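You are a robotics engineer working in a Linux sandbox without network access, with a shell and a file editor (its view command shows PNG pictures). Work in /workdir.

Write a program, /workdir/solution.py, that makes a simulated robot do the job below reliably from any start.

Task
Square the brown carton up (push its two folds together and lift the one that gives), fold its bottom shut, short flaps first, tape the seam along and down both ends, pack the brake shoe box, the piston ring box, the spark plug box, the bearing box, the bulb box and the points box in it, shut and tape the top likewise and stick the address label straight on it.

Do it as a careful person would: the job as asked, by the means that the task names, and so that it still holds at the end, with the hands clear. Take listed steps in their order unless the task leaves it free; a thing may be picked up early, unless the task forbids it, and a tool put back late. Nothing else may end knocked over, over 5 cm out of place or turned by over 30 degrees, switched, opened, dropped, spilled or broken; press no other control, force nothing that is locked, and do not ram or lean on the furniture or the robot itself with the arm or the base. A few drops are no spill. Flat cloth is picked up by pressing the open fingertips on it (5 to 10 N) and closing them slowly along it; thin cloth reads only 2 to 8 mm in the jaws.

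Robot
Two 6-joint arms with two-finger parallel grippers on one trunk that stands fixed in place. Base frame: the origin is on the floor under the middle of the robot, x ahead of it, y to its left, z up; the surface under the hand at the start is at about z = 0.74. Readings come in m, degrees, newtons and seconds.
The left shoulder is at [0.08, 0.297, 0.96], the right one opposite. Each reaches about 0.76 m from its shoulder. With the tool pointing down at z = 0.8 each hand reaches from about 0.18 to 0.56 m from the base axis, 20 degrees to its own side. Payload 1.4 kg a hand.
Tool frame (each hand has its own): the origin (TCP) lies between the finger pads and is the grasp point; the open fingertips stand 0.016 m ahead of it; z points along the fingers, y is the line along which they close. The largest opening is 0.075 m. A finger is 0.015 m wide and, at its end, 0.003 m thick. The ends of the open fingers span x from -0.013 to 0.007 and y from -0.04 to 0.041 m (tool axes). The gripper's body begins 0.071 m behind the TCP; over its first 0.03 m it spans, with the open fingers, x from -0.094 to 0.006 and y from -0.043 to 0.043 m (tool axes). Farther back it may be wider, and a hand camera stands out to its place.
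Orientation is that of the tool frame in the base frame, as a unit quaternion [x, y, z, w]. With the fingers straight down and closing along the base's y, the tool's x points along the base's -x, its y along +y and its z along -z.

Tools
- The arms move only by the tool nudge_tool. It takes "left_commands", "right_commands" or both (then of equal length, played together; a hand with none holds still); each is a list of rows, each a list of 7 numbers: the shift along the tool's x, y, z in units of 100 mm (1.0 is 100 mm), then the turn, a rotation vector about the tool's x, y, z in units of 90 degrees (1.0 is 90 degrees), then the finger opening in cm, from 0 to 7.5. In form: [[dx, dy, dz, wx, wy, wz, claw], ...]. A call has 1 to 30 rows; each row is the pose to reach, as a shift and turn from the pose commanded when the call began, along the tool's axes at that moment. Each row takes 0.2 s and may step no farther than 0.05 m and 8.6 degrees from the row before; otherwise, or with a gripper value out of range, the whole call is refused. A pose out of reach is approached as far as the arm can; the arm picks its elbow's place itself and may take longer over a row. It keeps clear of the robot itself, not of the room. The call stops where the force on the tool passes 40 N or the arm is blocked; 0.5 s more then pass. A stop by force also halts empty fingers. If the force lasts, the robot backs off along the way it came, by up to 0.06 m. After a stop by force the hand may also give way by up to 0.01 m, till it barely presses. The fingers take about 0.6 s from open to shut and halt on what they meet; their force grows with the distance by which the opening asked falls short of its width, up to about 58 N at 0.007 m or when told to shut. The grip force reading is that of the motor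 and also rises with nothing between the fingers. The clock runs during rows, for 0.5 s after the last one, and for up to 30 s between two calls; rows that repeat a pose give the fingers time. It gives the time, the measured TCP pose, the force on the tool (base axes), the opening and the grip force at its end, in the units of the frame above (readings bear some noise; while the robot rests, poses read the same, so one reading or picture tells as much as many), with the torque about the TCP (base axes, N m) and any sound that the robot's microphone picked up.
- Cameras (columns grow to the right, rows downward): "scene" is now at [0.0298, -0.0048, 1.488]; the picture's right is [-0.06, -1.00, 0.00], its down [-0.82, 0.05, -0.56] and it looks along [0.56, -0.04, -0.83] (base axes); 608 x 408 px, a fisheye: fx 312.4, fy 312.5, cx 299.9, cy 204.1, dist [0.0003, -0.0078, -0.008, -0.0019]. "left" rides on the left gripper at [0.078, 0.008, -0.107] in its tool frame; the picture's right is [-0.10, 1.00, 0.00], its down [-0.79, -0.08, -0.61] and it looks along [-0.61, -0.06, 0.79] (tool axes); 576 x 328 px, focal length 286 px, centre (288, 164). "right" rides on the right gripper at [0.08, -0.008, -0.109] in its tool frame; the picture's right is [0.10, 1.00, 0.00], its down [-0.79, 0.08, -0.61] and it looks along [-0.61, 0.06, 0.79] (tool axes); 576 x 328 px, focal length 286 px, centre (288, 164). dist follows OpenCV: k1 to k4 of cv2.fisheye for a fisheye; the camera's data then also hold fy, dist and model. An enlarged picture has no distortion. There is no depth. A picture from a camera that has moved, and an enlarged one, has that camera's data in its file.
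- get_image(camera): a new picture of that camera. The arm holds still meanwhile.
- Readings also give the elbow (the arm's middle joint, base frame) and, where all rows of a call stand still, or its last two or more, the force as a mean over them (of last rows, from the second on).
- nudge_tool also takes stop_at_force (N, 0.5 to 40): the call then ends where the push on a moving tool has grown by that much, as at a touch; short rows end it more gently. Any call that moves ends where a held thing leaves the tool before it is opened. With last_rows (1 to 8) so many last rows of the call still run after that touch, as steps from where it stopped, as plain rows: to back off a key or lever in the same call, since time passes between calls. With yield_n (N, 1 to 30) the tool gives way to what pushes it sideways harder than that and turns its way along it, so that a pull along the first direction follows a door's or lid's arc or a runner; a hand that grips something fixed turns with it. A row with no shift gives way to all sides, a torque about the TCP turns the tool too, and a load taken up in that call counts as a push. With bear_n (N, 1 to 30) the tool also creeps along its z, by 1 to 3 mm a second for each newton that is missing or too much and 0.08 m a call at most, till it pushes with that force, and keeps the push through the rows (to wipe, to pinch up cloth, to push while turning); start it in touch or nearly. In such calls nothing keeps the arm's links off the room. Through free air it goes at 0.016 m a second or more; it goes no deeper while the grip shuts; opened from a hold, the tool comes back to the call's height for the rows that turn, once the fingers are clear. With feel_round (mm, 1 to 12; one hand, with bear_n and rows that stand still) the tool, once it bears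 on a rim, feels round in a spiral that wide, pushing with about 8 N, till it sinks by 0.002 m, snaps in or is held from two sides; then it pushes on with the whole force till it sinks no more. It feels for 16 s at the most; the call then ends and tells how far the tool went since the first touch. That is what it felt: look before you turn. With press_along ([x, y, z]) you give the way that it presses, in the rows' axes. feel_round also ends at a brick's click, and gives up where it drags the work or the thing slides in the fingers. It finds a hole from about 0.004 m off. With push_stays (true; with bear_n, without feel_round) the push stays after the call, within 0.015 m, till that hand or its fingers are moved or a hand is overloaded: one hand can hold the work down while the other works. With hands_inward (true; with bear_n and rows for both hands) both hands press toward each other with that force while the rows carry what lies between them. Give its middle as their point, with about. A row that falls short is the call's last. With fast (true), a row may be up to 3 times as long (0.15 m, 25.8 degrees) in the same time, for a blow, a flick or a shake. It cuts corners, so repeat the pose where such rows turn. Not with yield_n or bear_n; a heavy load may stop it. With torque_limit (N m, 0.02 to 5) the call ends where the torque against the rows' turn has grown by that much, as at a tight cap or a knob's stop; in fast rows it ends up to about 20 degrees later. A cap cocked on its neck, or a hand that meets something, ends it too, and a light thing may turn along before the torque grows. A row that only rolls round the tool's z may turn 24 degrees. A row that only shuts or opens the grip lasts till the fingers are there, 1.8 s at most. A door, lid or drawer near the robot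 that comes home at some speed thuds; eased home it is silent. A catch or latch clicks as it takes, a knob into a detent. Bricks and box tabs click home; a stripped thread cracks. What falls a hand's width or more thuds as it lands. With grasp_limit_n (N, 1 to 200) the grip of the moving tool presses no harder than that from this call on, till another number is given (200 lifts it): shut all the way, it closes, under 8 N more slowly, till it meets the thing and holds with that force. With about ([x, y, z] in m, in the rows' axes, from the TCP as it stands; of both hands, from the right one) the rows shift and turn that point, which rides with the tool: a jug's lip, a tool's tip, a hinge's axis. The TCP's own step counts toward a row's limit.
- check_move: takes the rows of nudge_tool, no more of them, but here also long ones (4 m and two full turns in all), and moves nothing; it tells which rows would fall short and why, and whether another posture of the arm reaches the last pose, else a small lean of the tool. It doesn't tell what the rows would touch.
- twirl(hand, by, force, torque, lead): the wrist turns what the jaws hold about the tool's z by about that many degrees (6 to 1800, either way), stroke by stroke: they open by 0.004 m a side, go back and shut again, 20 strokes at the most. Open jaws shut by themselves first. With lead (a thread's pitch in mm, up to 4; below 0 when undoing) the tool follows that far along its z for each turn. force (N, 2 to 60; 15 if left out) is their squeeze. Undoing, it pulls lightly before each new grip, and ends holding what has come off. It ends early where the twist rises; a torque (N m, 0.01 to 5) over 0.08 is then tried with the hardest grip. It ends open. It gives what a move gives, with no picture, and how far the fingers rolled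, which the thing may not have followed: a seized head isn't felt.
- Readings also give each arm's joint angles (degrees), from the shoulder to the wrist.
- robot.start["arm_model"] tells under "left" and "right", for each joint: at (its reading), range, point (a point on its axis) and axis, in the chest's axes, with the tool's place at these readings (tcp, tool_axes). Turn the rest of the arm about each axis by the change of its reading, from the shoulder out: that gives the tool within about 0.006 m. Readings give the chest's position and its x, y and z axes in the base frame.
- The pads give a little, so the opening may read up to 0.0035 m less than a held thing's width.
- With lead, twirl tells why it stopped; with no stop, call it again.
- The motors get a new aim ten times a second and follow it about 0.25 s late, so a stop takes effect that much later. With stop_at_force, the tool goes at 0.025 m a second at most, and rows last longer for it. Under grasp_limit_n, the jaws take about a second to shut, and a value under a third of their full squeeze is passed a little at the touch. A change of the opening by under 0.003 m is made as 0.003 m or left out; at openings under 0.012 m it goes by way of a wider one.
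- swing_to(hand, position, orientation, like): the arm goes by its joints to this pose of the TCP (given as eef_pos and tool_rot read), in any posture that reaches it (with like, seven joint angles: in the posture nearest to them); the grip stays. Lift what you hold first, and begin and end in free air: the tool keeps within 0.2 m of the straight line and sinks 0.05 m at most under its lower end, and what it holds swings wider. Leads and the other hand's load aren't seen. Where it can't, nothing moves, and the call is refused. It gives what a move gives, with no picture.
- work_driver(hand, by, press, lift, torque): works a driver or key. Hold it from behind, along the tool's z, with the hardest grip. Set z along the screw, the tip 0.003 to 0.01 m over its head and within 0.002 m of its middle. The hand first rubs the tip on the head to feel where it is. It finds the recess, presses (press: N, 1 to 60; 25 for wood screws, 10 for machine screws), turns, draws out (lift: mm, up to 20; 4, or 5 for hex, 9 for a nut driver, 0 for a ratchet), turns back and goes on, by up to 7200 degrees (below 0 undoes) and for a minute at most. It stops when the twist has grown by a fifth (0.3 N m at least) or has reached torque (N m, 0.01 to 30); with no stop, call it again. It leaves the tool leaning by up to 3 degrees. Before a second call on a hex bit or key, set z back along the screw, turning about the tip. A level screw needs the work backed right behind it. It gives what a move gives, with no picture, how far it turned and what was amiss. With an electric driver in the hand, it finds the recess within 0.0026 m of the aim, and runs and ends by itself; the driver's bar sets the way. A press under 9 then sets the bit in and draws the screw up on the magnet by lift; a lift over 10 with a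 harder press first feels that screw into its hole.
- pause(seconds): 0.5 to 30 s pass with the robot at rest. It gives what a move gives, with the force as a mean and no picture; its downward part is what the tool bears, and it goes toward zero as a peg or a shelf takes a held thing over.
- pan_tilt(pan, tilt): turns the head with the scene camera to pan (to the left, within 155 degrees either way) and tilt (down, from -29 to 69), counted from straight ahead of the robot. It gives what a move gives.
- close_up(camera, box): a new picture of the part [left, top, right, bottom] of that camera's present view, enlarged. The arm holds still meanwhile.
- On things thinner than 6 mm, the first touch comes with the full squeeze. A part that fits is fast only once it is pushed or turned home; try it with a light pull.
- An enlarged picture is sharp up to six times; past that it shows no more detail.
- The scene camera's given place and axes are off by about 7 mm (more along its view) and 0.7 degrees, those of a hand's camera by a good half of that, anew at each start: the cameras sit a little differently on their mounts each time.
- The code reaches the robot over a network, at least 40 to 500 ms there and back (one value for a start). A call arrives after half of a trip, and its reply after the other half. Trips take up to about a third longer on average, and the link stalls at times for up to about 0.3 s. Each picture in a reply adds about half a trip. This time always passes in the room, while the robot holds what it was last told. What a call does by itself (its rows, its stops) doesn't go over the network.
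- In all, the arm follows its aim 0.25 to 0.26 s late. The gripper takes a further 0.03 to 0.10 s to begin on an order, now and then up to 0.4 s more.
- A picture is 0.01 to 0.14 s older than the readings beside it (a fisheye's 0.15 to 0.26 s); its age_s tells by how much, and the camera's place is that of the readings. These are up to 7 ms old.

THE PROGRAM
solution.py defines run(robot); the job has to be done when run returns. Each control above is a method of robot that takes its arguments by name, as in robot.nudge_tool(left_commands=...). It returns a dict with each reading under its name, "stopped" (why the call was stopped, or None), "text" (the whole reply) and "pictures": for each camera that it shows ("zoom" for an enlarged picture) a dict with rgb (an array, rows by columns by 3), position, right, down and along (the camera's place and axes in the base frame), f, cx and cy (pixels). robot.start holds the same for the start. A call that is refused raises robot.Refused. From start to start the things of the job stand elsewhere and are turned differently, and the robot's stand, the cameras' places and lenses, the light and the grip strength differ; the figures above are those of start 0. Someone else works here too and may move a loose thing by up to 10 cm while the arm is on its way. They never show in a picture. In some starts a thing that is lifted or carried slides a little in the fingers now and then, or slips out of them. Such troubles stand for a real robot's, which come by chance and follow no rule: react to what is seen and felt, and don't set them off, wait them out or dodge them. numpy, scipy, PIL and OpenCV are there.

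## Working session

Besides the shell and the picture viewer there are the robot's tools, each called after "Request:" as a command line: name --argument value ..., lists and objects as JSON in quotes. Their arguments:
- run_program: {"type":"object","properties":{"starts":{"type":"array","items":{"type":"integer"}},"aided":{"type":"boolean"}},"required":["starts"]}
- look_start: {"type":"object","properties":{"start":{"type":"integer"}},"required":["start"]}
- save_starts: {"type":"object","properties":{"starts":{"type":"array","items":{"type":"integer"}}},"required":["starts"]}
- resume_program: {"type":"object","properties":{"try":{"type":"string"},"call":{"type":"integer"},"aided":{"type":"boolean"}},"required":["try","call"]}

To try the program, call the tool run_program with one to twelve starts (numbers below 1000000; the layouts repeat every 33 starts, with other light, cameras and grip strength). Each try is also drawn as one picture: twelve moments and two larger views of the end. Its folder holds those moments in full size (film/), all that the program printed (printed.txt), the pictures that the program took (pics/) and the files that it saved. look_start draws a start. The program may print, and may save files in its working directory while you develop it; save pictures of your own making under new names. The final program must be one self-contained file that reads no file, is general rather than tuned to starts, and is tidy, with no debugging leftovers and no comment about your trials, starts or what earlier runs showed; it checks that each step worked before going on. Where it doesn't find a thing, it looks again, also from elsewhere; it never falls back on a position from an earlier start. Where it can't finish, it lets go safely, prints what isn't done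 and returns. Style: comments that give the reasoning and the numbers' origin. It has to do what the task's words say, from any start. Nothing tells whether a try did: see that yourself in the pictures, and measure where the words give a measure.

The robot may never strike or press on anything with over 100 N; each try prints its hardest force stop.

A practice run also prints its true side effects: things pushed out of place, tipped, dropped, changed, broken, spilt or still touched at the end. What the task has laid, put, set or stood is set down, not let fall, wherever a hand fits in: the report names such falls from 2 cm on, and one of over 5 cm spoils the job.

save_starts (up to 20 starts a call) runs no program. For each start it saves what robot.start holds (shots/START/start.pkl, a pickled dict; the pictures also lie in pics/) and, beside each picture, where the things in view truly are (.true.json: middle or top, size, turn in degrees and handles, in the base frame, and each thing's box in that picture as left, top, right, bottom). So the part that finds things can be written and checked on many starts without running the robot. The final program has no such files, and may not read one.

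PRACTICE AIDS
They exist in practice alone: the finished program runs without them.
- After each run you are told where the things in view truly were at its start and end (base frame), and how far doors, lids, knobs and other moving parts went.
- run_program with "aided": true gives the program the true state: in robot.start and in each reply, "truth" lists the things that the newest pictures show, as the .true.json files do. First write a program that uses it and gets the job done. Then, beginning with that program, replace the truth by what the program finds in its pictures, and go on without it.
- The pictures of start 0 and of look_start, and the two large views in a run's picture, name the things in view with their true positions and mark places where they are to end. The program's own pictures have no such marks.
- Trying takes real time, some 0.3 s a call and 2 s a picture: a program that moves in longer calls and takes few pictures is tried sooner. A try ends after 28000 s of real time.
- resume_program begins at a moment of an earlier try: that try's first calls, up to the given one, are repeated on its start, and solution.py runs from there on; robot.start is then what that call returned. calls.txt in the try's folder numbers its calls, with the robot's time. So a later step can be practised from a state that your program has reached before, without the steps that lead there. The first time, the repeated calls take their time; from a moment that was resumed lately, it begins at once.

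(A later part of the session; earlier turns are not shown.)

Request:
run_program --starts '[2,3,6,7,10,11,12,13]' --aided true

```text
start 2: the program ran to its end; ended at 409 s after 231 calls; force stops 0; side effects: none; picture: runs/083_start2/film.png
truly, at the start (base frame, m): brown carton middle [0.47, -0.02, 0.742], turned -87.0 degrees; brake shoe box middle [0.731, 0.26, 0.758], turned 60.0 degrees; brown carton inside top [0.425, -0.022, 0.818], turned -87.0 degrees; piston ring box middle [0.749, 0.058, 0.749], turned 79.0 degrees; spark plug box middle [0.492, 0.28, 0.753], turned 49.0 degrees; bearing box middle [0.592, 0.182, 0.751], turned -28.0 degrees; bulb box middle [0.473, 0.189, 0.759], turned 166.0 degrees; points box middle [0.681, 0.403, 0.752], turned -51.0 degrees; address label middle [0.767, -0.427, 0.815], turned -77.0 degrees; brown carton back bottom flap middle [0.387, -0.174, 0.751], turned to 0.0 degrees (shut 90.0, open 0.0); brown carton front bottom flap middle [0.381, -0.024, 0.742], turned to 0.0 degrees (shut 90.0, open 0.0); brown carton left bottom flap middle [0.383, 0.011, 0.748], turned to 0.0 degrees (shut 90.0, open 0.0); brown carton back wall middle [0.476, -0.17, 0.751], turned to 178.0 degrees (shut 90.0, open 0.0); brown carton left wall middle [0.468, 0.015, 0.748], turned to 2.0 degrees (shut 90.0, open 0.0); brown carton back top flap middle [0.565, -0.166, 0.751], turned to 0.0 degrees (shut 90.0, open 0.0); brown carton front top flap middle [0.558, -0.016, 0.742], turned to 0.0 degrees (shut 90.0, open 0.0)
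truly, at the end (base frame, m): brown carton middle [0.482, -0.023, 0.742], turned -91.0 degrees; brake shoe box middle [0.731, 0.26, 0.758], turned 60.0 degrees; piston ring box middle [0.405, 0.469, 0.749], turned 118.0 degrees; spark plug box middle [0.403, 0.303, 0.753], turned -3.0 degrees; bearing box middle [0.494, 0.408, 0.751], turned 13.0 degrees; bulb box middle [0.417, 0.377, 0.759], turned -169.0 degrees; points box middle [0.681, 0.403, 0.752], turned -51.0 degrees; address label middle [0.767, -0.427, 0.815], turned -77.0 degrees; brown carton right wall middle [0.48, -0.136, 0.819], turned to 89.0 degrees (shut 90.0, open 0.0); brown carton back wall middle [0.482, -0.025, 0.895], turned to 91.0 degrees (shut 90.0, open 0.0); brown carton right top flap middle [0.565, -0.137, 0.818], turned to 0.0 degrees (shut 90.0, open 0.0); brown carton right bottom flap middle [0.395, -0.134, 0.818], turned to 0.0 degrees (shut 90.0, open 0.0); brown carton back top flap middle [0.571, -0.027, 0.895], turned to 0.1 degrees (shut 90.0, open 0.0); brown carton back bottom flap middle [0.393, -0.024, 0.895], turned to 0.1 degrees (shut 90.0, open 0.0); red tape gun middle [0.547, -0.355, 0.769], turned 8.0 degrees; steel plate middle [0.493, 0.59, 0.753], turned -80.0 degrees
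truly, parts that move: brown carton back bottom flap turns from 90 (shut) to 0 (open) degrees: 0 at the start, 0 to 0.1 on the way, 0.1 at the end; brown carton front bottom flap turns from 90 (shut) to 0 (open) degrees: 0 at the start, 0 to 0 on the way, 0 at the end; brown carton left bottom flap turns from 90 (shut) to 0 (open) degrees: 0 at the start, 0 to 0 on the way, 0 at the end; brown carton back wall turns from 90 (shut) to 0 (open) degrees: 178 at the start, 45 to 178 on the way, 91 at the end; brown carton left wall turns from 90 (shut) to 0 (open) degrees: 2 at the start, 2 to 135 on the way, 89 at the end; brown carton back top flap turns from 90 (shut) to 0 (open) degrees: 0 at the start, 0 to 0.1 on the way, 0.1 at the end; brown carton front top flap turns from 90 (shut) to 0 (open) degrees: 0 at the start, 0 to 0 on the way, 0 at the end; brown carton left top flap turns from 90 (shut) to 0 (open) degrees: 0 at the start, 0 to 0 on the way, 0 at the end
the fold does not give; trying again
calls 231 t 409.2 real 583

start 3: the program ran to its end; ended at 390 s after 195 calls; force stops 0; side effects: none; picture: runs/083_start3/film.png
truly, at the start (base frame, m): brown carton middle [0.374, -0.062, 0.742], turned -84.0 degrees; brake shoe box middle [0.549, 0.357, 0.758], turned 19.0 degrees; brown carton inside top [0.33, -0.066, 0.818], turned -84.0 degrees; piston ring box middle [0.587, -0.079, 0.749], turned -34.0 degrees; spark plug box middle [0.572, 0.099, 0.753], turned 75.0 degrees; bearing box middle [0.323, 0.129, 0.751], turned -61.0 degrees; bulb box middle [0.381, 0.272, 0.759], turned 143.0 degrees; points box middle [0.636, 0.175, 0.752], turned -84.0 degrees; brown carton front bottom flap middle [0.286, -0.07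, 0.742], turned to 0.0 degrees (shut 90.0, open 0.0); brown carton left bottom flap middle [0.286, -0.035, 0.748], turned to 0.0 degrees (shut 90.0, open 0.0); brown carton left wall middle [0.371, -0.027, 0.748], turned to 2.0 degrees (shut 90.0, open 0.0); brown carton back bottom flap middle [0.301, -0.22, 0.751], turned to 0.0 degrees (shut 90.0, open 0.0); brown carton back wall middle [0.389, -0.211, 0.751], turned to 178.0 degrees (shut 90.0, open 0.0); brown carton front top flap middle [0.463, -0.053, 0.742], turned to 0.0 degrees (shut 90.0, open 0.0); brown carton left top flap middle [0.455, -0.018, 0.748], turned to 0.0 degrees (shut 90.0, open 0.0); brown carton back top flap middle [0.478, -0.202, 0.751], turned to 0.0 degrees (shut 90.0, open 0.0)
truly, at the end (base frame, m): brown carton middle [0.431, -0.049, 0.742], turned -90.0 degrees; brake shoe box middle [0.549, 0.357, 0.758], turned 19.0 degrees; piston ring box middle [0.507, 0.438, 0.749], turned 89.0 degrees; spark plug box middle [0.317, 0.336, 0.753], turned 46.0 degrees; bearing box middle [0.421, 0.374, 0.751], turned -77.0 degrees; bulb box middle [0.378, 0.275, 0.759], turned 147.0 degrees; points box middle [0.388, 0.439, 0.752], turned 15.0 degrees; address label middle [0.489, -0.538, 0.815], turned -86.0 degrees; brown carton back wall middle [0.431, -0.057, 0.895], turned to 93.4 degrees (shut 90.0, open 0.0); brown carton back top flap middle [0.52, -0.057, 0.895], turned to 0.0 degrees (shut 90.0, open 0.0); brown carton right top flap middle [0.517, -0.165, 0.818], turned to -0.0 degrees (shut 90.0, open 0.0); brown carton right wall middle [0.432, -0.165, 0.818], turned to 86.6 degrees (shut 90.0, open 0.0); brown carton back bottom flap middle [0.343, -0.058, 0.895], turned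 to 0.0 degrees (shut 90.0, open 0.0); brown carton right bottom flap middle [0.347, -0.165, 0.818], turned to -0.0 degrees (shut 90.0, open 0.0); red tape gun middle [0.456, -0.387, 0.769], turned 6.0 degrees; steel plate middle [0.393, 0.54, 0.753], turned -80.0 degrees
truly, parts that move: brown carton front bottom flap turns from 90 (shut) to 0 (open) degrees: 0 at the start, 0 to 0 on the way, 0 at the end; brown carton left bottom flap turns from 90 (shut) to 0 (open) degrees: 0 at the start, 0 to 0 on the way, -0 at the end; brown carton left wall turns from 90 (shut) to 0 (open) degrees: 2 at the start, 2 to 135 on the way, 86.6 at the end; brown carton back bottom flap turns from 90 (shut) to 0 (open) degrees: 0 at the start, 0 to 0 on the way, 0 at the end; brown carton back wall turns from 90 (shut) to 0 (open) degrees: 178 at the start, 45 to 178 on the way, 93.4 at the end; brown carton front top flap turns from 90 (shut) to 0 (open) degrees: 0 at the start, 0 to 0 on the way, 0 at the end; brown carton left top flap turns from 90 (shut) to 0 (open) degrees: 0 at the start, 0 to 0 on the way, -0 at the end; brown carton back top flap turns from 90 (shut) to 0 (open) degrees: 0 at the start, 0 to 0 on the way, 0 at the end
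calls 195 t 389.1 real 542

start 6: the program ran to its end; ended at 280 s after 148 calls; force stops 0; side effects: none; picture: runs/083_start6/film.png
truly, at the start (base frame, m): brown carton middle [0.428, 0.005, 0.742], turned -90.0 degrees; brake shoe box middle [0.633, 0.356, 0.758], turned 139.0 degrees; brown carton inside top [0.383, 0.005, 0.818], turned -90.0 degrees; piston ring box middle [0.319, 0.185, 0.749], turned -45.0 degrees; spark plug box middle [0.647, 0.238, 0.753], turned -120.0 degrees; bearing box middle [0.596, -0.023, 0.751], turned -162.0 degrees; bulb box middle [0.289, 0.289, 0.759], turned -14.0 degrees; points box middle [0.382, 0.402, 0.752], turned -140.0 degrees; address label middle [0.543, -0.475, 0.815], turned -90.0 degrees; brown carton back bottom flap middle [0.339, -0.145, 0.751], turned to 0.0 degrees (shut 90.0, open 0.0); brown carton front bottom flap middle [0.339, 0.005, 0.742], turned to 0.0 degrees (shut 90.0, open 0.0); brown carton left bottom flap middle [0.343, 0.04, 0.748], turned to 0.0 degrees (shut 90.0, open 0.0); brown carton left wall middle [0.428, 0.04, 0.748], turned to 2.0 degrees (shut 90.0, open 0.0); brown carton back wall middle [0.428, -0.145, 0.751], turned to 178.0 degrees (shut 90.0, open 0.0); brown carton left top flap middle [0.513, 0.04, 0.748], turned to 0.0 degrees (shut 90.0, open 0.0); brown carton front top flap middle [0.517, 0.005, 0.742], turned to 0.0 degrees (shut 90.0, open 0.0)
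truly, at the end (base frame, m): brown carton middle [0.44, -0.011, 0.742], turned -90.0 degrees; brake shoe box middle [0.633, 0.356, 0.758], turned 139.0 degrees; brown carton inside top [0.395, -0.011, 0.818], turned -90.0 degrees; piston ring box middle [0.467, 0.392, 0.749], turned 14.0 degrees; spark plug box middle [0.647, 0.238, 0.753], turned -120.0 degrees; bearing box middle [0.467, 0.467, 0.751], turned -77.0 degrees; bulb box middle [0.289, 0.289, 0.759], turned -14.0 degrees; points box middle [0.382, 0.402, 0.752], turned -140.0 degrees; address label middle [0.543, -0.475, 0.815], turned -90.0 degrees; brown carton right wall middle [0.44, -0.127, 0.818], turned to 86.4 degrees (shut 90.0, open 0.0); brown carton right top flap middle [0.525, -0.127, 0.818], turned to -0.0 degrees (shut 90.0, open 0.0); brown carton back wall middle [0.44, -0.02, 0.895], turned to 93.6 degrees (shut 90.0, open 0.0); brown carton back top flap middle [0.529, -0.02, 0.895], turned to 0.0 degrees (shut 90.0, open 0.0); red tape gun middle [0.462, -0.348, 0.769], turned 5.0 degrees; brown carton right bottom flap middle [0.355, -0.127, 0.818], turned to -0.0 degrees (shut 90.0, open 0.0); brown carton back bottom flap middle [0.351, -0.02, 0.895], turned to 0.0 degrees (shut 90.0, open 0.0)
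truly, parts that move: brown carton back bottom flap turns from 90 (shut) to 0 (open) degrees: 0 at the start, 0 to 0 on the way, 0 at the end; brown carton front bottom flap turns from 90 (shut) to 0 (open) degrees: 0 at the start, 0 to 0 on the way, 0 at the end; brown carton left bottom flap turns from 90 (shut) to 0 (open) degrees: 0 at the start, 0 to 0 on the way, 0 at the end; brown carton left wall turns from 90 (shut) to 0 (open) degrees: 2 at the start, 2 to 135 on the way, 86.4 at the end; brown carton back wall turns from 90 (shut) to 0 (open) degrees: 178 at the start, 45 to 178 on the way, 93.6 at the end; brown carton left top flap turns from 90 (shut) to 0 (open) degrees: 0 at the start, 0 to 0 on the way, 0 at the end; brown carton front top flap turns from 90 (shut) to 0 (open) degrees: 0 at the start, 0 to 0 on the way, 0 at the end; brown carton back top flap turns from 90 (shut) to 0 (open) degrees: 0 at the start, 0 to 0 on the way, 0 at the end
calls 148 t 279.3 real 435

start 7: the program ran to its end; ended at 288 s after 154 calls; force stops 0; side effects: none; picture: runs/083_start7/film.png
truly, at the start (base frame, m): brown carton middle [0.491, -0.001, 0.742], turned -92.0 degrees; brake shoe box middle [0.67, 0.36, 0.758], turned 144.0 degrees; brown carton inside top [0.446, 0.0, 0.818], turned -92.0 degrees; piston ring box middle [0.434, 0.284, 0.749], turned 30.0 degrees; spark plug box middle [0.415, 0.168, 0.753], turned -40.0 degrees; bearing box middle [0.543, 0.404, 0.751], turned 94.0 degrees; bulb box middle [0.456, 0.39, 0.759], turned -78.0 degrees; points box middle [0.672, 0.201, 0.752], turned -51.0 degrees; address label middle [0.652, -0.493, 0.815], turned -95.0 degrees; brown carton front bottom flap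 middle [0.402, 0.002, 0.742], turned to 0.0 degrees (shut 90.0, open 0.0); brown carton left bottom flap middle [0.407, 0.037, 0.748], turned to 0.0 degrees (shut 90.0, open 0.0); brown carton back bottom flap middle [0.398, -0.148, 0.751], turned to 0.0 degrees (shut 90.0, open 0.0); steel plate middle [0.493, 0.59, 0.753], turned -80.0 degrees; brown carton left wall middle [0.492, 0.034, 0.748], turned to 2.0 degrees (shut 90.0, open 0.0); brown carton back wall middle [0.487, -0.151, 0.751], turned to 178.0 degrees (shut 90.0, open 0.0); clutch hub middle [0.498, 0.735, 0.754], turned -78.0 degrees
truly, at the end (base frame, m): brown carton middle [0.478, -0.003, 0.742], turned -84.0 degrees; brake shoe box middle [0.67, 0.36, 0.758], turned 144.0 degrees; piston ring box middle [0.384, 0.375, 0.749], turned 15.0 degrees; spark plug box middle [0.405, 0.466, 0.753], turned 28.0 degrees; bearing box middle [0.543, 0.404, 0.751], turned 94.0 degrees; bulb box middle [0.456, 0.39, 0.759], turned -78.0 degrees; points box middle [0.416, 0.287, 0.752], turned 0.0 degrees; address label middle [0.652, -0.493, 0.815], turned -95.0 degrees; brown carton right wall middle [0.49, -0.115, 0.819], turned to 89.4 degrees (shut 90.0, open 0.0); brown carton right bottom flap middle [0.406, -0.124, 0.818], turned to -0.0 degrees (shut 90.0, open 0.0); brown carton back wall middle [0.479, -0.004, 0.895], turned to 90.6 degrees (shut 90.0, open 0.0); brown carton back bottom flap middle [0.39, -0.013, 0.895], turned to 0.0 degrees (shut 90.0, open 0.0); brown carton right top flap middle [0.575, -0.106, 0.818], turned to -0.0 degrees (shut 90.0, open 0.0); brown carton back top flap middle [0.567, 0.005, 0.895], turned to 0.0 degrees (shut 90.0, open 0.0); red tape gun middle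 [0.586, -0.334, 0.769], turned 10.0 degrees; steel plate middle [0.493, 0.59, 0.753], turned -80.0 degrees
truly, parts that move: brown carton front bottom flap turns from 90 (shut) to 0 (open) degrees: 0 at the start, 0 to 0 on the way, 0 at the end; brown carton left bottom flap turns from 90 (shut) to 0 (open) degrees: 0 at the start, 0 to 0 on the way, 0 at the end; brown carton back bottom flap turns from 90 (shut) to 0 (open) degrees: 0 at the start, 0 to 0 on the way, 0 at the end; brown carton left wall turns from 90 (shut) to 0 (open) degrees: 2 at the start, 2 to 135 on the way, 89.4 at the end; brown carton back wall turns from 90 (shut) to 0 (open) degrees: 178 at the start, 45 to 178 on the way, 90.6 at the end; brown carton back top flap turns from 90 (shut) to 0 (open) degrees: 0 at the start, 0 to 0 on the way, 0 at the end; brown carton left top flap turns from 90 (shut) to 0 (open) degrees: 0 at the start, 0 to 0 on the way, 0 at the end; brown carton front top flap turns from 90 (shut) to 0 (open) degrees: 0 at the start, 0 to 0 on the way, 0 at the end
calls 154 t 287.2 real 444

start 10: the program ran to its end; ended at 268 s after 156 calls; force stops 0; side effects: none; picture: runs/083_start10/film.png
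truly, at the start (base frame, m): brown carton middle [0.464, 0.087, 0.742], turned -99.0 degrees; brake shoe box middle [0.386, 0.327, 0.758], turned -57.0 degrees; brown carton inside top [0.42, 0.093, 0.818], turned -99.0 degrees; piston ring box middle [0.558, 0.271, 0.749], turned 4.0 degrees; spark plug box middle [0.695, 0.277, 0.753], turned -90.0 degrees; bearing box middle [0.673, 0.413, 0.751], turned 94.0 degrees; bulb box middle [0.442, 0.529, 0.759], turned 35.0 degrees; points box middle [0.514, 0.414, 0.752], turned -67.0 degrees; address label middle [0.692, -0.375, 0.815], turned -90.0 degrees; brown carton back bottom flap middle [0.354, -0.048, 0.751], turned to 0.0 degrees (shut 90.0, open 0.0); brown carton left bottom flap middle [0.386, 0.134, 0.748], turned to 0.0 degrees (shut 90.0, open 0.0); brown carton back wall middle [0.442, -0.061, 0.751], turned to 178.0 degrees (shut 90.0, open 0.0); brown carton front bottom flap middle [0.377, 0.1, 0.742], turned to 0.0 degrees (shut 90.0, open 0.0); brown carton left wall middle [0.47, 0.121, 0.748], turned to 2.0 degrees (shut 90.0, open 0.0); brown carton back top flap middle [0.529, -0.075, 0.751], turned to 0.0 degrees (shut 90.0, open 0.0); brown carton front top flap middle [0.552, 0.073, 0.742], turned to 0.0 degrees (shut 90.0, open 0.0)
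truly, at the end (base frame, m): brown carton middle [0.436, 0.061, 0.742], turned -89.0 degrees; brake shoe box middle [0.398, 0.408, 0.758], turned 32.0 degrees; brown carton inside top [0.392, 0.06, 0.818], turned -89.0 degrees; piston ring box middle [0.348, 0.466, 0.749], turned -148.0 degrees; spark plug box middle [0.695, 0.277, 0.753], turned -90.0 degrees; bearing box middle [0.673, 0.413, 0.751], turned 94.0 degrees; bulb box middle [0.442, 0.529, 0.759], turned 35.0 degrees; points box middle [0.505, 0.438, 0.752], turned 18.0 degrees; address label middle [0.692, -0.375, 0.815], turned -90.0 degrees; red tape gun middle [0.501, -0.254, 0.769], turned -6.0 degrees; brown carton right top flap middle [0.523, -0.048, 0.819], turned to -0.0 degrees (shut 90.0, open 0.0); brown carton right wall middle [0.438, -0.05, 0.819], turned to 90.8 degrees (shut 90.0, open 0.0); brown carton left wall middle [0.434, 0.174, 0.819], turned to 90.8 degrees (shut 90.0, open 0.0); brown carton left top flap middle [0.519, 0.176, 0.819], turned to -0.0 degrees (shut 90.0, open 0.0); brown carton right bottom flap middle [0.353, -0.051, 0.819], turned to -0.0 degrees (shut 90.0, open 0.0); brown carton left bottom flap middle [0.349, 0.173, 0.819], turned to -0.0 degrees (shut 90.0, open 0.0)
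truly, parts that move: brown carton back bottom flap turns from 90 (shut) to 0 (open) degrees: 0 at the start, 0 to 0 on the way, 0 at the end; brown carton left bottom flap turns from 90 (shut) to 0 (open) degrees: 0 at the start, 0 to 0 on the way, -0 at the end; brown carton back wall turns from 90 (shut) to 0 (open) degrees: 178 at the start, 45 to 178 on the way, 89.2 at the end; brown carton front bottom flap turns from 90 (shut) to 0 (open) degrees: 0 at the start, 0 to 0 on the way, 0 at the end; brown carton left wall turns from 90 (shut) to 0 (open) degrees: 2 at the start, 2 to 135 on the way, 90.8 at the end; brown carton back top flap turns from 90 (shut) to 0 (open) degrees: 0 at the start, 0 to 0 on the way, 0 at the end; brown carton front top flap turns from 90 (shut) to 0 (open) degrees: 0 at the start, 0 to 0 on the way, 0 at the end; brown carton left top flap turns from 90 (shut) to 0 (open) degrees: 0 at the start, 0 to 0 on the way, -0 at the end
calls 156 t 268.1 real 417

start 11: the program ran to its end; ended at 233 s after 143 calls; force stops 0; side effects: none; picture: runs/083_start11/film.png
truly, at the start (base frame, m): brown carton middle [0.478, 0.055, 0.742], turned -90.0 degrees; brake shoe box middle [0.62, 0.401, 0.758], turned -93.0 degrees; brown carton inside top [0.433, 0.055, 0.818], turned -90.0 degrees; piston ring box middle [0.654, 0.241, 0.749], turned -121.0 degrees; spark plug box middle [0.365, 0.434, 0.753], turned 88.0 degrees; bearing box middle [0.521, 0.319, 0.751], turned -44.0 degrees; bulb box middle [0.48, 0.427, 0.759], turned -176.0 degrees; points box middle [0.334, 0.266, 0.752], turned -171.0 degrees; address label middle [0.593, -0.425, 0.815], turned -90.0 degrees; brown carton back bottom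 flap middle [0.389, -0.095, 0.751], turned to 0.0 degrees (shut 90.0, open 0.0); brown carton front bottom flap middle [0.389, 0.055, 0.742], turned to 0.0 degrees (shut 90.0, open 0.0); brown carton left bottom flap middle [0.393, 0.09, 0.748], turned to 0.0 degrees (shut 90.0, open 0.0); brown carton back wall middle [0.478, -0.095, 0.751], turned to 178.0 degrees (shut 90.0, open 0.0); brown carton left wall middle [0.478, 0.09, 0.748], turned to 2.0 degrees (shut 90.0, open 0.0); steel plate middle [0.443, 0.64, 0.753], turned -80.0 degrees; brown carton back top flap middle [0.567, -0.095, 0.751], turned to 0.0 degrees (shut 90.0, open 0.0)
truly, at the end (base frame, m): brown carton middle [0.438, 0.03, 0.742], turned -85.0 degrees; brake shoe box middle [0.62, 0.401, 0.758], turned -93.0 degrees; piston ring box middle [0.654, 0.241, 0.749], turned -121.0 degrees; spark plug box middle [0.365, 0.434, 0.753], turned 88.0 degrees; bearing box middle [0.446, 0.49, 0.751], turned -79.0 degrees; bulb box middle [0.48, 0.427, 0.759], turned -176.0 degrees; points box middle [0.386, 0.332, 0.752], turned 177.0 degrees; address label middle [0.593, -0.425, 0.815], turned -90.0 degrees; red tape gun middle [0.512, -0.298, 0.769], turned 5.0 degrees; brown carton right wall middle [0.447, -0.081, 0.819], turned to 90.0 degrees (shut 90.0, open 0.0); brown carton right top flap middle [0.532, -0.073, 0.818], turned to -0.0 degrees (shut 90.0, open 0.0); brown carton right bottom flap middle [0.363, -0.088, 0.818], turned to -0.0 degrees (shut 90.0, open 0.0); brown carton back wall middle [0.438, 0.031, 0.895], turned to 90.0 degrees (shut 90.0, open 0.0); label feeder middle [0.619, -0.425, 0.777], turned -90.0 degrees; brown carton left top flap middle [0.512, 0.149,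 0.819], turned to -0.0 degrees (shut 90.0, open 0.0); brown carton left wall middle [0.428, 0.142, 0.819], turned to 90.0 degrees (shut 90.0, open 0.0)
truly, parts that move: brown carton back bottom flap turns from 90 (shut) to 0 (open) degrees: 0 at the start, 0 to 0 on the way, 0 at the end; brown carton front bottom flap turns from 90 (shut) to 0 (open) degrees: 0 at the start, 0 to 0 on the way, 0 at the end; brown carton left bottom flap turns from 90 (shut) to 0 (open) degrees: 0 at the start, 0 to 0 on the way, -0 at the end; brown carton back wall turns from 90 (shut) to 0 (open) degrees: 178 at the start, 45 to 178 on the way, 90 at the end; brown carton left wall turns from 90 (shut) to 0 (open) degrees: 2 at the start, 2 to 135 on the way, 90 at the end; brown carton back top flap turns from 90 (shut) to 0 (open) degrees: 0 at the start, 0 to 0 on the way, 0 at the end; brown carton left top flap turns from 90 (shut) to 0 (open) degrees: 0 at the start, 0 to 0 on the way, -0 at the end; brown carton front top flap turns from 90 (shut) to 0 (open) degrees: 0 at the start, 0 to 0 on the way, 0 at the end
calls 143 t 232.5 real 391

start 12: the program ran to its end; ended at 450 s after 220 calls; force stops 0; side effects: none; picture: runs/083_start12/film.png
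truly, at the start (base frame, m): brake shoe box middle [0.701, 0.342, 0.758], turned -92.0 degrees; brown carton inside top [0.457, 0.102, 0.818], turned -110.0 degrees; piston ring box middle [0.329, 0.297, 0.749], turned 8.0 degrees; spark plug box middle [0.437, 0.347, 0.753], turned -145.0 degrees; bearing box middle [0.548, 0.272, 0.751], turned -22.0 degrees; bulb box middle [0.441, 0.262, 0.759], turned -177.0 degrees; points box middle [0.664, 0.02, 0.752], turned -126.0 degrees; address label middle [0.586, -0.444, 0.815], turned -97.0 degrees; brown carton back bottom flap middle [0.365, -0.024, 0.751], turned to 0.0 degrees (shut 90.0, open 0.0); brown carton left bottom flap middle [0.431, 0.149, 0.748], turned to 0.0 degrees (shut 90.0, open 0.0); brown carton front bottom flap middle [0.416, 0.117, 0.742], turned to 0.0 degrees (shut 90.0, open 0.0); brown carton back wall middle [0.448, -0.054, 0.751], turned to 178.0 degrees (shut 90.0, open 0.0); brown carton left wall middle [0.511, 0.12, 0.748], turned to 2.0 degrees (shut 90.0, open 0.0); brown carton back top flap middle [0.532, -0.085, 0.751], turned to 0.0 degrees (shut 90.0, open 0.0); brown carton left top flap middle [0.591, 0.09, 0.748], turned to 0.0 degrees (shut 90.0, open 0.0); brown carton front top flap middle [0.583, 0.056, 0.742], turned to 0.0 degrees (shut 90.0, open 0.0)
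truly, at the end (base frame, m): brake shoe box middle [0.701, 0.342, 0.758], turned -92.0 degrees; brown carton inside top [0.392, 0.069, 0.818], turned -89.0 degrees; piston ring box middle [0.397, 0.407, 0.749], turned 105.0 degrees; spark plug box middle [0.492, 0.437, 0.753], turned -167.0 degrees; bearing box middle [0.577, 0.395, 0.751], turned 103.0 degrees; bulb box middle [0.401, 0.499, 0.759], turned -151.0 degrees; points box middle [0.512, 0.5, 0.752], turned 15.0 degrees; address label middle [0.586, -0.444, 0.815], turned -97.0 degrees; red tape gun middle [0.499, -0.273, 0.769], turned 6.0 degrees; brown carton left wall middle [0.435, 0.178, 0.819], turned to 86.9 degrees (shut 90.0, open 0.0); brown carton left top flap middle [0.52, 0.179, 0.819], turned to 0.0 degrees (shut 90.0, open 0.0); brown carton right wall middle [0.439, -0.046, 0.819], turned to 86.9 degrees (shut 90.0, open 0.0); brown carton right top flap middle [0.524, -0.044, 0.818], turned to -0.0 degrees (shut 90.0, open 0.0); brown carton left bottom flap middle [0.35, 0.177, 0.819], turned to 0.0 degrees (shut 90.0, open 0.0); label feeder middle [0.612, -0.448, 0.777], turned -97.0 degrees; brown carton right bottom flap middle [0.354, -0.047, 0.818], turned to -0.0 degrees (shut 90.0, open 0.0)
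truly, parts that move: brown carton back bottom flap turns from 90 (shut) to 0 (open) degrees: 0 at the start, 0 to 0 on the way, 0 at the end; brown carton left bottom flap turns from 90 (shut) to 0 (open) degrees: 0 at the start, 0 to 0 on the way, 0 at the end; brown carton front bottom flap turns from 90 (shut) to 0 (open) degrees: 0 at the start, 0 to 0 on the way, 0 at the end; brown carton back wall turns from 90 (shut) to 0 (open) degrees: 178 at the start, 45 to 178 on the way, 93.1 at the end; brown carton left wall turns from 90 (shut) to 0 (open) degrees: 2 at the start, 2 to 135 on the way, 86.9 at the end; brown carton back top flap turns from 90 (shut) to 0 (open) degrees: 0 at the start, 0 to 0 on the way, 0 at the end; brown carton left top flap turns from 90 (shut) to 0 (open) degrees: 0 at the start, 0 to 0 on the way, 0 at the end; brown carton front top flap turns from 90 (shut) to 0 (open) degrees: 0 at the start, 0 to 0 on the way, 0 at the end
stopped in row 7 (left hand): the held thing left the tool; the commanded pose is now the measured one; trying again
the bearing box has slipped out of the hand; trying again
calls 220 t 449.2 real 614

start 13: the program ran to its end; ended at 360 s after 183 calls; force stops 0; side effects: none; picture: runs/083_start13/film.png
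truly, at the start (base frame, m): brown carton middle [0.376, -0.017, 0.742], turned -75.0 degrees; brake shoe box middle [0.443, 0.394, 0.758], turned -107.0 degrees; brown carton inside top [0.333, -0.028, 0.818], turned -75.0 degrees; piston ring box middle [0.561, 0.238, 0.749], turned -1.0 degrees; spark plug box middle [0.691, 0.299, 0.753], turned 95.0 degrees; bearing box middle [0.317, 0.161, 0.751], turned 114.0 degrees; bulb box middle [0.452, 0.258, 0.759], turned 130.0 degrees; points box middle [0.543, 0.127, 0.752], turned 26.0 degrees; brown carton front bottom flap middle [0.29, -0.04, 0.742], turned to 0.0 degrees (shut 90.0, open 0.0); brown carton left bottom flap middle [0.285, -0.005, 0.748], turned to 0.0 degrees (shut 90.0, open 0.0); brown carton back bottom flap middle [0.33, -0.185, 0.751], turned to 0.0 degrees (shut 90.0, open 0.0); brown carton left wall middle [0.367, 0.017, 0.748], turned to 2.0 degrees (shut 90.0, open 0.0); brown carton back wall middle [0.415, -0.161, 0.751], turned to 178.0 degrees (shut 90.0, open 0.0); brown carton front top flap middle [0.462, 0.007, 0.742], turned to 0.0 degrees (shut 90.0, open 0.0); brown carton left top flap middle [0.449, 0.04, 0.748], turned to 0.0 degrees (shut 90.0, open 0.0); brown carton back top flap middle [0.501, -0.138, 0.751], turned to 0.0 degrees (shut 90.0, open 0.0)
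truly, at the end (base frame, m): brown carton middle [0.432, -0.005, 0.742], turned -88.0 degrees; brake shoe box middle [0.443, 0.394, 0.758], turned -107.0 degrees; brown carton inside top [0.387, -0.006, 0.818], turned -88.0 degrees; piston ring box middle [0.359, 0.467, 0.749], turned -149.0 degrees; spark plug box middle [0.691, 0.299, 0.753], turned 95.0 degrees; bearing box middle [0.361, 0.376, 0.751], turned -180.0 degrees; bulb box middle [0.377, 0.287, 0.759], turned 180.0 degrees; points box middle [0.512, 0.332, 0.752], turned 1.0 degrees; address label middle [0.526, -0.499, 0.815], turned -74.0 degrees; brown carton right wall middle [0.436, -0.122, 0.818], turned to 86.0 degrees (shut 90.0, open 0.0); brown carton right top flap middle [0.521, -0.118, 0.818], turned to -0.0 degrees (shut 90.0, open 0.0); brown carton back wall middle [0.432, -0.015, 0.895], turned to 94.0 degrees (shut 90.0, open 0.0); brown carton back top flap middle [0.521, -0.012, 0.895], turned to 0.0 degrees (shut 90.0, open 0.0); red tape gun middle [0.471, -0.35, 0.769], turned -1.0 degrees; brown carton right bottom flap middle [0.351, -0.125, 0.818], turned to -0.0 degrees (shut 90.0, open 0.0); brown carton back bottom flap middle [0.344, -0.018, 0.895], turned to 0.0 degrees (shut 90.0, open 0.0)
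truly, parts that move: brown carton front bottom flap turns from 90 (shut) to 0 (open) degrees: 0 at the start, 0 to 0 on the way, 0 at the end; brown carton left bottom flap turns from 90 (shut) to 0 (open) degrees: 0 at the start, 0 to 0 on the way, 0 at the end; brown carton back bottom flap turns from 90 (shut) to 0 (open) degrees: 0 at the start, 0 to 0 on the way, 0 at the end; brown carton left wall turns from 90 (shut) to 0 (open) degrees: 2 at the start, 2 to 135 on the way, 86 at the end; brown carton back wall turns from 90 (shut) to 0 (open) degrees: 178 at the start, 45 to 178 on the way, 94 at the end; brown carton front top flap turns from 90 (shut) to 0 (open) degrees: 0 at the start, 0 to 0 on the way, 0 at the end; brown carton left top flap turns from 90 (shut) to 0 (open) degrees: 0 at the start, 0 to 0 on the way, 0 at the end; brown carton back top flap turns from 90 (shut) to 0 (open) degrees: 0 at the start, 0 to 0 on the way, 0 at the end
calls 183 t 359.7 real 526
```

```bash
cat /tmp/dryall.txt
```

```text
== start 8 0.193 -0.483
   making room  {} l:poi(-2,22) >0.38,0.43 l:bul(-2,35) >0.31,0.38 l:bea(-2,22) >0.55,0.41 l:pis(-2,22) >0.37,0.50
   packing the boxes  {'lean': (11, 'left', [0.36, 0.1, 0.96], 'miss 0')} l:bul(10,20) l:poi(20,18) l:bra(10,26) l:spa(20,22) l:bea(0,20) l:pis(0,20)
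== start 14 0.243 -0.483
   making room  {} l:bul(-2,35) >0.36,0.36 l:pis(-2,22) >0.48,0.48 l:bra(2,40) >0.31,0.52 l:bea(26,22) >0.30,0.43
   packing the boxes  {'lean': (11, 'left', [0.36, 0.1, 0.96], 'miss 0')} l:bul(10,20) l:bra(10,26) l:spa(20,22) l:poi(42,14) >0.42,0.38 l:poi(20,18) l:bea(0,20) l:pis(0,20)
== start 15 0.193 -0.433
   making room  {} l:bul(-2,35) >0.35,0.57 l:poi(-2,22) >0.23,0.44 l:pis(14,22) >0.59,0.36 l:bra(14,40) >0.58,0.47
   packing the boxes  {'lean': (9, 'left', [0.36, 0.1, 0.95], 'miss 0')} l:poi(0,18) l:bul(10,20) l:spa(20,22) l:bra(10,26) l:bea(0,20) l:pis(20,20)
== start 16 0.293 -0.533
   making room  {} l:bul(-2,35) >0.42,0.38 l:spa(-2,40) >0.38,0.44 l:pis(34,22) >0.35,0.33
   packing the boxes  {'lean': (11, 'left', [0.36, 0.1, 0.96], 'miss 0')} l:spa(20,22) l:bul(10,20) l:poi(20,18) l:bra(46,40) >0.44,0.41 l:bra(10,26) l:bea(26,22) >0.42,0.38 l:bea(0,20) l:pis(0,20)
== start 18 0.193 -0.583
   making room  {} l:poi(-2,22) >0.47,0.38 l:spa(-2,40) >0.32,0.43 l:bul(-2,35) >0.31,0.33 l:pis(-2,22) >0.55,0.32 l:bra(22,40) >0.58,0.43
   packing the boxes  {'lean': (11, 'left', [0.36, 0.1, 0.96], 'miss 0')} l:bul(10,20) l:spa(10,22) l:poi(20,18) l:bra(10,26) l:bea(0,20) l:pis(0,20)
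== start 19 0.193 -0.533
   making room  {} l:pis(-2,22) >0.41,0.40 l:spa(-2,40) >0.50,0.43 l:poi(10,22) >0.34,0.36
   packing the boxes  {'lean': (11, 'left', [0.36, 0.1, 0.96], 'miss 0')} l:bul(10,20) l:poi(20,18) l:bra(10,26) l:spa(20,22) l:bea(26,22) >0.49,0.40 l:bea(0,20) l:pis(0,20)
== start 20 0.193 -0.533
   making room  {} l:poi(-2,22) >0.44,0.43 l:spa(-2,40) >0.37,0.47 l:pis(2,22) >0.52,0.47 l:bra(2,40) >0.26,0.33 l:bea(14,22) >0.55,0.40
   packing the boxes  {'lean': (11, 'left', [0.36, 0.1, 0.96], 'miss 0')} l:bra(-5,26) l:bul(10,20) l:spa(20,22) l:poi(20,18) l:bea(0,20) l:pis(0,20)
== start 21 0.293 -0.433
   making room  {} l:spa(-2,40) >0.44,0.48 l:poi(34,14) >0.41,0.53
   packing the boxes  {'lean': (11, 'left', [0.36, 0.1, 0.96], 'miss 0')} l:bul(10,20) l:poi(20,18) l:spa(20,22) l:bra(56,40) >0.42,0.38 l:bra(10,26) l:bea(42,22) >0.42,0.38 l:bea(0,20) l:pis(52,28) >0.42,0.38 l:pis(0,20)
== start 22 0.193 -0.433
   making room  {} l:bea(-2,22) >0.35,0.44 l:bul(-2,35) >0.47,0.48 l:pis(2,22) >0.46,0.57
   packing the boxes  {'lean': (10, 'left', [0.36, 0.1, 0.96], 'miss 0')} l:poi(15,18) l:spa(20,22) l:bul(10,20) l:bra(25,26) l:bea(0,20) l:pis(0,20)
== start 24 0.193 -0.483
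   making room  {} l:pis(-2,22) >0.35,0.38 l:bra(-2,40) >0.44,0.45 l:spa(2,40) >0.55,0.40
   packing the boxes  {'lean': (11, 'left', [0.36, 0.1, 0.96], 'miss 0')} l:poi(20,18) l:bra(10,26) l:spa(20,22) l:bul(38,35) >0.44,0.38 l:bul(10,20) l:bea(0,20) l:pis(0,20)
== start 25 0.293 -0.483
   making room  {} l:bea(-2,22) >0.35,0.38 l:poi(-2,22) >0.48,0.48 l:bra(14,40) >0.60,0.40 l:spa(26,40) >0.59,0.47
   packing the boxes  {'lean': (11, 'left', [0.36, 0.1, 0.96], 'miss 0')} l:bul(10,20) l:poi(20,18) l:bra(15,26) l:spa(20,22) l:bea(0,20) l:pis(52,22) >0.42,0.38 l:pis(0,20)
== start 26 0.193 -0.633
   making room  {} l:poi(-2,22) >0.41,0.38 l:spa(-2,40) >0.41,0.30 l:bea(-2,22) >0.49,0.38 l:bra(-2,40) >0.31,0.38 l:pis(-10,28) >0.55,0.30
   packing the boxes  {'lean': (11, 'left', [0.36, 0.1, 0.96], 'miss 0')} l:bul(10,20) l:bra(5,26) l:spa(20,22) l:poi(20,18) l:bea(0,20) l:pis(0,20)
== start 27 0.293 -0.533
   making room  {} l:bul(-2,35) >0.42,0.38 l:spa(-2,40) >0.41,0.45 l:poi(-2,22) >0.33,0.38 l:bea(14,22) >0.50,0.41
   packing the boxes  {'lean': (10, 'left', [0.36, 0.1, 0.96], 'miss 0')} l:poi(15,18) l:bul(10,20) l:spa(20,22) l:bra(22,22,l7,s0) >0.39,0.38 l:bra(10,26) l:bea(0,20) l:pis(52,22) >0.42,0.38 l:pis(0,20)
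== start 28 0.243 -0.633
   making room  {} l:poi(-2,22) >0.42,0.38 l:bra(14,40) >0.58,0.30 l:pis(10,22) >0.30,0.38 r:bea(38,22) >0.28,0.29
   packing the boxes  {'lean': (11, 'left', [0.36, 0.1, 0.96], 'miss 0')} l:bul(10,20) l:poi(20,18) l:spa(20,22) l:bra(10,26) l:bea(0,20) l:pis(0,20)
== start 29 0.193 -0.583
   making room  {} l:pis(-2,22) >0.41,0.40 l:bea(-2,22) >0.49,0.41 l:bra(14,40) >0.58,0.32 l:spa(14,40) >0.46,0.32 l:poi(26,22) >0.35,0.29
   packing the boxes  {'lean': (11, 'left', [0.36, 0.1, 0.96], 'miss 0')} l:bul(10,20) l:poi(20,18) l:spa(20,22) l:bra(10,26) l:bea(0,20) l:pis(0,20)
== start 30 0.243 -0.583
   making room  {} l:poi(-2,22) >0.42,0.40 l:bul(-2,35) >0.31,0.43 l:bea(-2,22) >0.48,0.33 l:pis(52,22) >0.58,0.30
   packing the boxes  {'lean': (11, 'left', [0.36, 0.1, 0.96], 'miss 0')} l:bul(10,20) l:bra(10,26) l:poi(20,18) l:spa(20,22) l:bea(0,20) l:pis(0,20)
== start 31 0.293 -0.483
   making room  {} l:poi(-2,22) >0.36,0.38 l:bea(-2,22) >0.33,0.47 l:spa(-2,40) >0.44,0.55 l:bul(22,35) >0.57,0.43
   packing the boxes  {'lean': (11, 'left', [0.36, 0.1, 0.96], 'miss 0')} l:poi(20,18) l:bra(10,26) l:spa(20,22) l:bul(10,20) l:bea(0,20) l:pis(52,22) >0.42,0.38 l:pis(0,20)
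```

```bash
cd /workdir; T=1 W=150 dev/l 083_start2 | sed -n '/> start_fold/,$p' | sed 's/ l \[[^]]*\] e/ l e/; s/| T\[[^ ]* /|[/' | head -70; for s in 3 6 7 10 11 12 13; do dev/l 083_start$s/ 2>/dev/null; echo $s $(sed -n '/> start_fold/,$p' runs/083_start$s/log.txt | grep -c ' F3 o75') $(sed -n '/> start_fold/,$p' runs/083_start$s/log.txt | grep -c ' F10 o75') $(grep -c '> lift_fold' runs/083_start$s/log.txt); done 2>&1 | grep -v "^ *[0-9]* [0-9]*\.[0-9]"
```

```text
175 297.8 > start_fold
176 299.8 l e[1 -4 6] r1 r [0.48 -0.173 0.748] e[2 1 10] r1 o75.1 |[0.062 0.742] y0 t0 
177 301.3 l e[1 3 6] r1 r [0.476 -0.169 0.75] e[-2 1 -8] r1 o75.1 |[0.062 0.742] y0 t0 
178 302.9 l e[2 4 6] r1 F3 r [0.475 -0.156 0.753] e[-4 3 -5] r1 F3 o75.1 |[0.065 0.742] y0 t0 
179 304.3 l e[2 -4 6] r1 r [0.475 -0.164 0.753] e[-3 5 -4] r0 o75.1 |[0.064 0.742] y0 t0 
180 306.0 l e[3 3 6] r1 F3 r [0.474 -0.157 0.754] e[-5 1 -4] r1 F3 o75.1 |[0.064 0.742] y0 t0 
181 307.2 l e[3 -6 6] r1 r [0.474 -0.163 0.754] e[-5 7 -4] r1 o75.1 |[0.063 0.742] y0 t0 
182 308.9 l e[3 2 6] r1 F3 r [0.473 -0.158 0.754] e[-5 1 -4] r1 F3 o75.1 |[0.063 0.742] y0 t0 
183 310.1 l e[3 -6 6] r1 r [0.472 -0.163 0.754] e[-7 6 -4] r1 o75.1 |[0.063 0.742] y0 t0 
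184 311.8 l e[3 1 6] r1 F3 r [0.471 -0.159 0.755] e[-7 0 -3] r1 F3 o75.1 |[0.063 0.742] y0 t0 
185 313.0 l e[3 -6 6] r2 r [0.472 -0.164 0.756] e[-6 5 -2] r1 o75.1 |[0.062 0.742] y0 t0 
186 314.7 l e[2 0 8] r2 F3 r [0.472 -0.159 0.757] e[-7 -1 -1] r1 F3 o75.1 |[0.062 0.742] y0 t0 
187 316.6 l e[2 -4 8] r2 F13 r [0.473 -0.155 0.758] e[-6 4 0] r1 F13 o75.1 |[0.062 0.742] y0 t0 
188 320.8 l e[3 -3 8] r2 F10 r [0.471 -0.145 0.838] e[-7 -17 -6] r4 F10 o75.1 |[0.065 0.767] y-1 t13 
189 323.9 l e[3 -3 7] r2 F3 r [0.476 -0.159 0.768] e[-2 2 11] r1 F3 o75.1 |[0.062 0.746] y0 t2 
190 324.9 l e[2 -6 6] r2 r [0.476 -0.166 0.764] e[-3 3 8] r1 o75.1 |[0.061 0.742] y0 t0 
191 326.6 l e[-1 -11 7] r2 F3 r [0.475 -0.142 0.769] e[-3 16 13] r3 F3 o75.1 |[0.048 0.742] y1 t0 
192 327.8 l e[0 -12 6] r2 r [0.48 -0.161 0.761] e[1 9 5] r1 o75.1 |[0.048 0.743] y1 t0 
193 329.5 l e[-1 -11 7] r2 F3 r [0.477 -0.145 0.762] e[-1 13 6] r3 F3 o75.1 |[0.049 0.743] y1 t1 
194 330.7 l e[-1 -13 6] r2 r [0.479 -0.16 0.758] e[1 9 2] r1 o75.1 |[0.048 0.746] y1 t2 
195 332.4 l e[-1 -8 6] r2 F3 r [0.476 -0.144 0.759] e[-2 14 3] r2 F3 o75.1 |[0.054 0.746] y0 t2 
196 333.7 l e[0 -15 6] r2 r [0.48 -0.155 0.758] e[1 14 2] r2 o74.8 |[0.048 0.746] y1 t2 
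197 335.3 l e[-1 -9 6] r2 F3 r [0.48 -0.143 0.759] e[1 15 3] r3 F3 o75.1 |[0.051 0.746] y1 t2 
198 336.6 l e[-1 -14 6] r2 r [0.483 -0.154 0.758] e[5 15 2] r2 o74.8 |[0.044 0.746] y2 t2 
199 338.2 l e[-1 -8 6] r2 F3 r [0.481 -0.146 0.759] e[3 12 3] r3 F3 o75.1 |[0.047 0.746] y1 t2 
200 339.5 l e[-1 -14 6] r2 r [0.482 -0.151 0.759] e[3 19 -1] r3 o74.8 |[0.047 0.746] y1 t2 
201 341.1 l e[-1 -11 6] r2 F3 r [0.481 -0.146 0.759] e[3 13 0] r3 F3 o75.1 |[0.047 0.746] y1 t2 
201 341.1 PRINT the fold does not give; trying again
202 342.0 l e[0 0 0] r0 r [0.481 -0.147 0.76] e[0 -1 1] r0 o75.1 |[0.047 0.746] y1 t2 
203 343.5 l e[-5 -3 -9] r1 |[0.047 0.746] y1 t2 
204 344.9 r [0.476 -0.152 0.788] e[-5 1 -9] r1 o75.1 |[0.047 0.742] y0 t0 
206 353.7 ===== 2 squaring the carton real 500
207 353.7 carton Tube [0.482 0.045 0. 0.] T[0.483 0.047 0.742] y0 t0 
207 353.7 > lift_fold
209 359.7 l e[2 1 2] r1 r [0.484 -0.191 0.815] e[2 0 4] r1 o75.1 |[0.047 0.742] y0 t0 
210 360.8 l e[3 0 1] r1 r [0.482 -0.191 0.811] e[0 -1 0] r1 o75.1 |[0.047 0.742] y0 t0 
211 361.8 l e[0 0 -2] r1 r [0.481 -0.19 0.811] e[0 0 0] r1 o75.1 |[0.047 0.742] y0 t0 
212 362.9 l e[0 0 -2] r1 r [0.481 -0.19 0.811] e[0 0 0] r1 o75.1 |[0.047 0.742] y0 t0 
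213 362.9 carton Tube [0.482 0.045 0. 0.] T[0.483 0.047 0.742] y0 t0 
214 364.8 l e[1 0 6] r1 r [0.482 -0.19 0.762] e[0 1 1] r1 o75.1 |[0.047 0.742] y0 t0 
214 364.8 > start_fold
215 366.9 l e[1 -4 6] r1 r [0.483 -0.19 0.748] e[2 1 10] r1 o75.1 |[0.047 0.742] y0 t0 
216 368.4 l e[1 3 6] r1 r [0.483 -0.189 0.749] e[1 -3 -8] r1 o75.1 |[0.047 0.742] y0 t0 
217 370.0 l e[1 1 8] r1 F3 r [0.477 -0.174 0.751] e[-4 1 -7] r0 F3 o75.1 |[0.046 0.742] y-1 t0 
218 371.3 l e[1 -6 7] r1 r [0.475 -0.181 0.751] e[-7 5 -7] r1 o75.1 |[0.046 0.742] y-1 t0 
219 372.9 l e[1 0 8] r1 F3 r [0.474 -0.175 0.753] e[-7 0 -5] r1 F3 o75.1 |[0.045 0.742] y-1 t0 
220 374.2 l e[2 -7 7] r1 r [0.475 -0.18 0.753] e[-6 6 -5] r1 o75.1 |[0.045 0.742] y-1 t0 
221 375.8 l e[1 0 7] r1 F3 r [0.475 -0.176 0.754] e[-7 -1 -4] r1 F3 o75.1 |[0.045 0.742] y-1 t0 
222 377.1 l e[2 -7 7] r1 r [0.475 -0.181 0.757] e[-7 5 -1] r1 o75.1 |[0.045 0.742] y-1 t0 
223 378.7 l e[1 0 7] r1 F3 r [0.475 -0.176 0.758] e[-6 -1 1] r1 F3 o75.1 |[0.045 0.742] y-1 t0 
224 380.6 l e[1 -5 8] r1 F13 r [0.476 -0.172 0.76] e[-5 4 2] r1 F13 o75.1 |[0.045 0.742] y-1 t0 
225 384.9 l e[2 -4 8] r2 F10 r [0.475 -0.141 0.847] e[-6 3 2] r1 F10 o75.1 |[0.044 0.742] y-1 t0 
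226 391.0 l e[2 -2 6] r1 F2 r [0.484 0.03 0.896] e[2 23 24] r6 F7 o74.5 |[0.045 0.744] y-1 t1 
227 395.5 l e[-2 -5 0] r1 r [0.484 0.022 0.865] e[2 -19 28] r1 F7 o74.8 |[-0.009 0.742] y-1 t0 
229 404.5 r [0.479 -0.132 0.932] e[-2 -10 -6] r1 o75.1 |[-0.023 0.742] y-1 t0 
231 409.2 carton Tube [0.48 -0.02 -0.5 88.] T[0.482 -0.023 0.742] y-1 t0
231 409.2 END real 583
3 0 1 1
6 0 1 1
7 0 0 1
10 0 0 1
11 0 0 1
12 5 1 1
13 0 0 1
```

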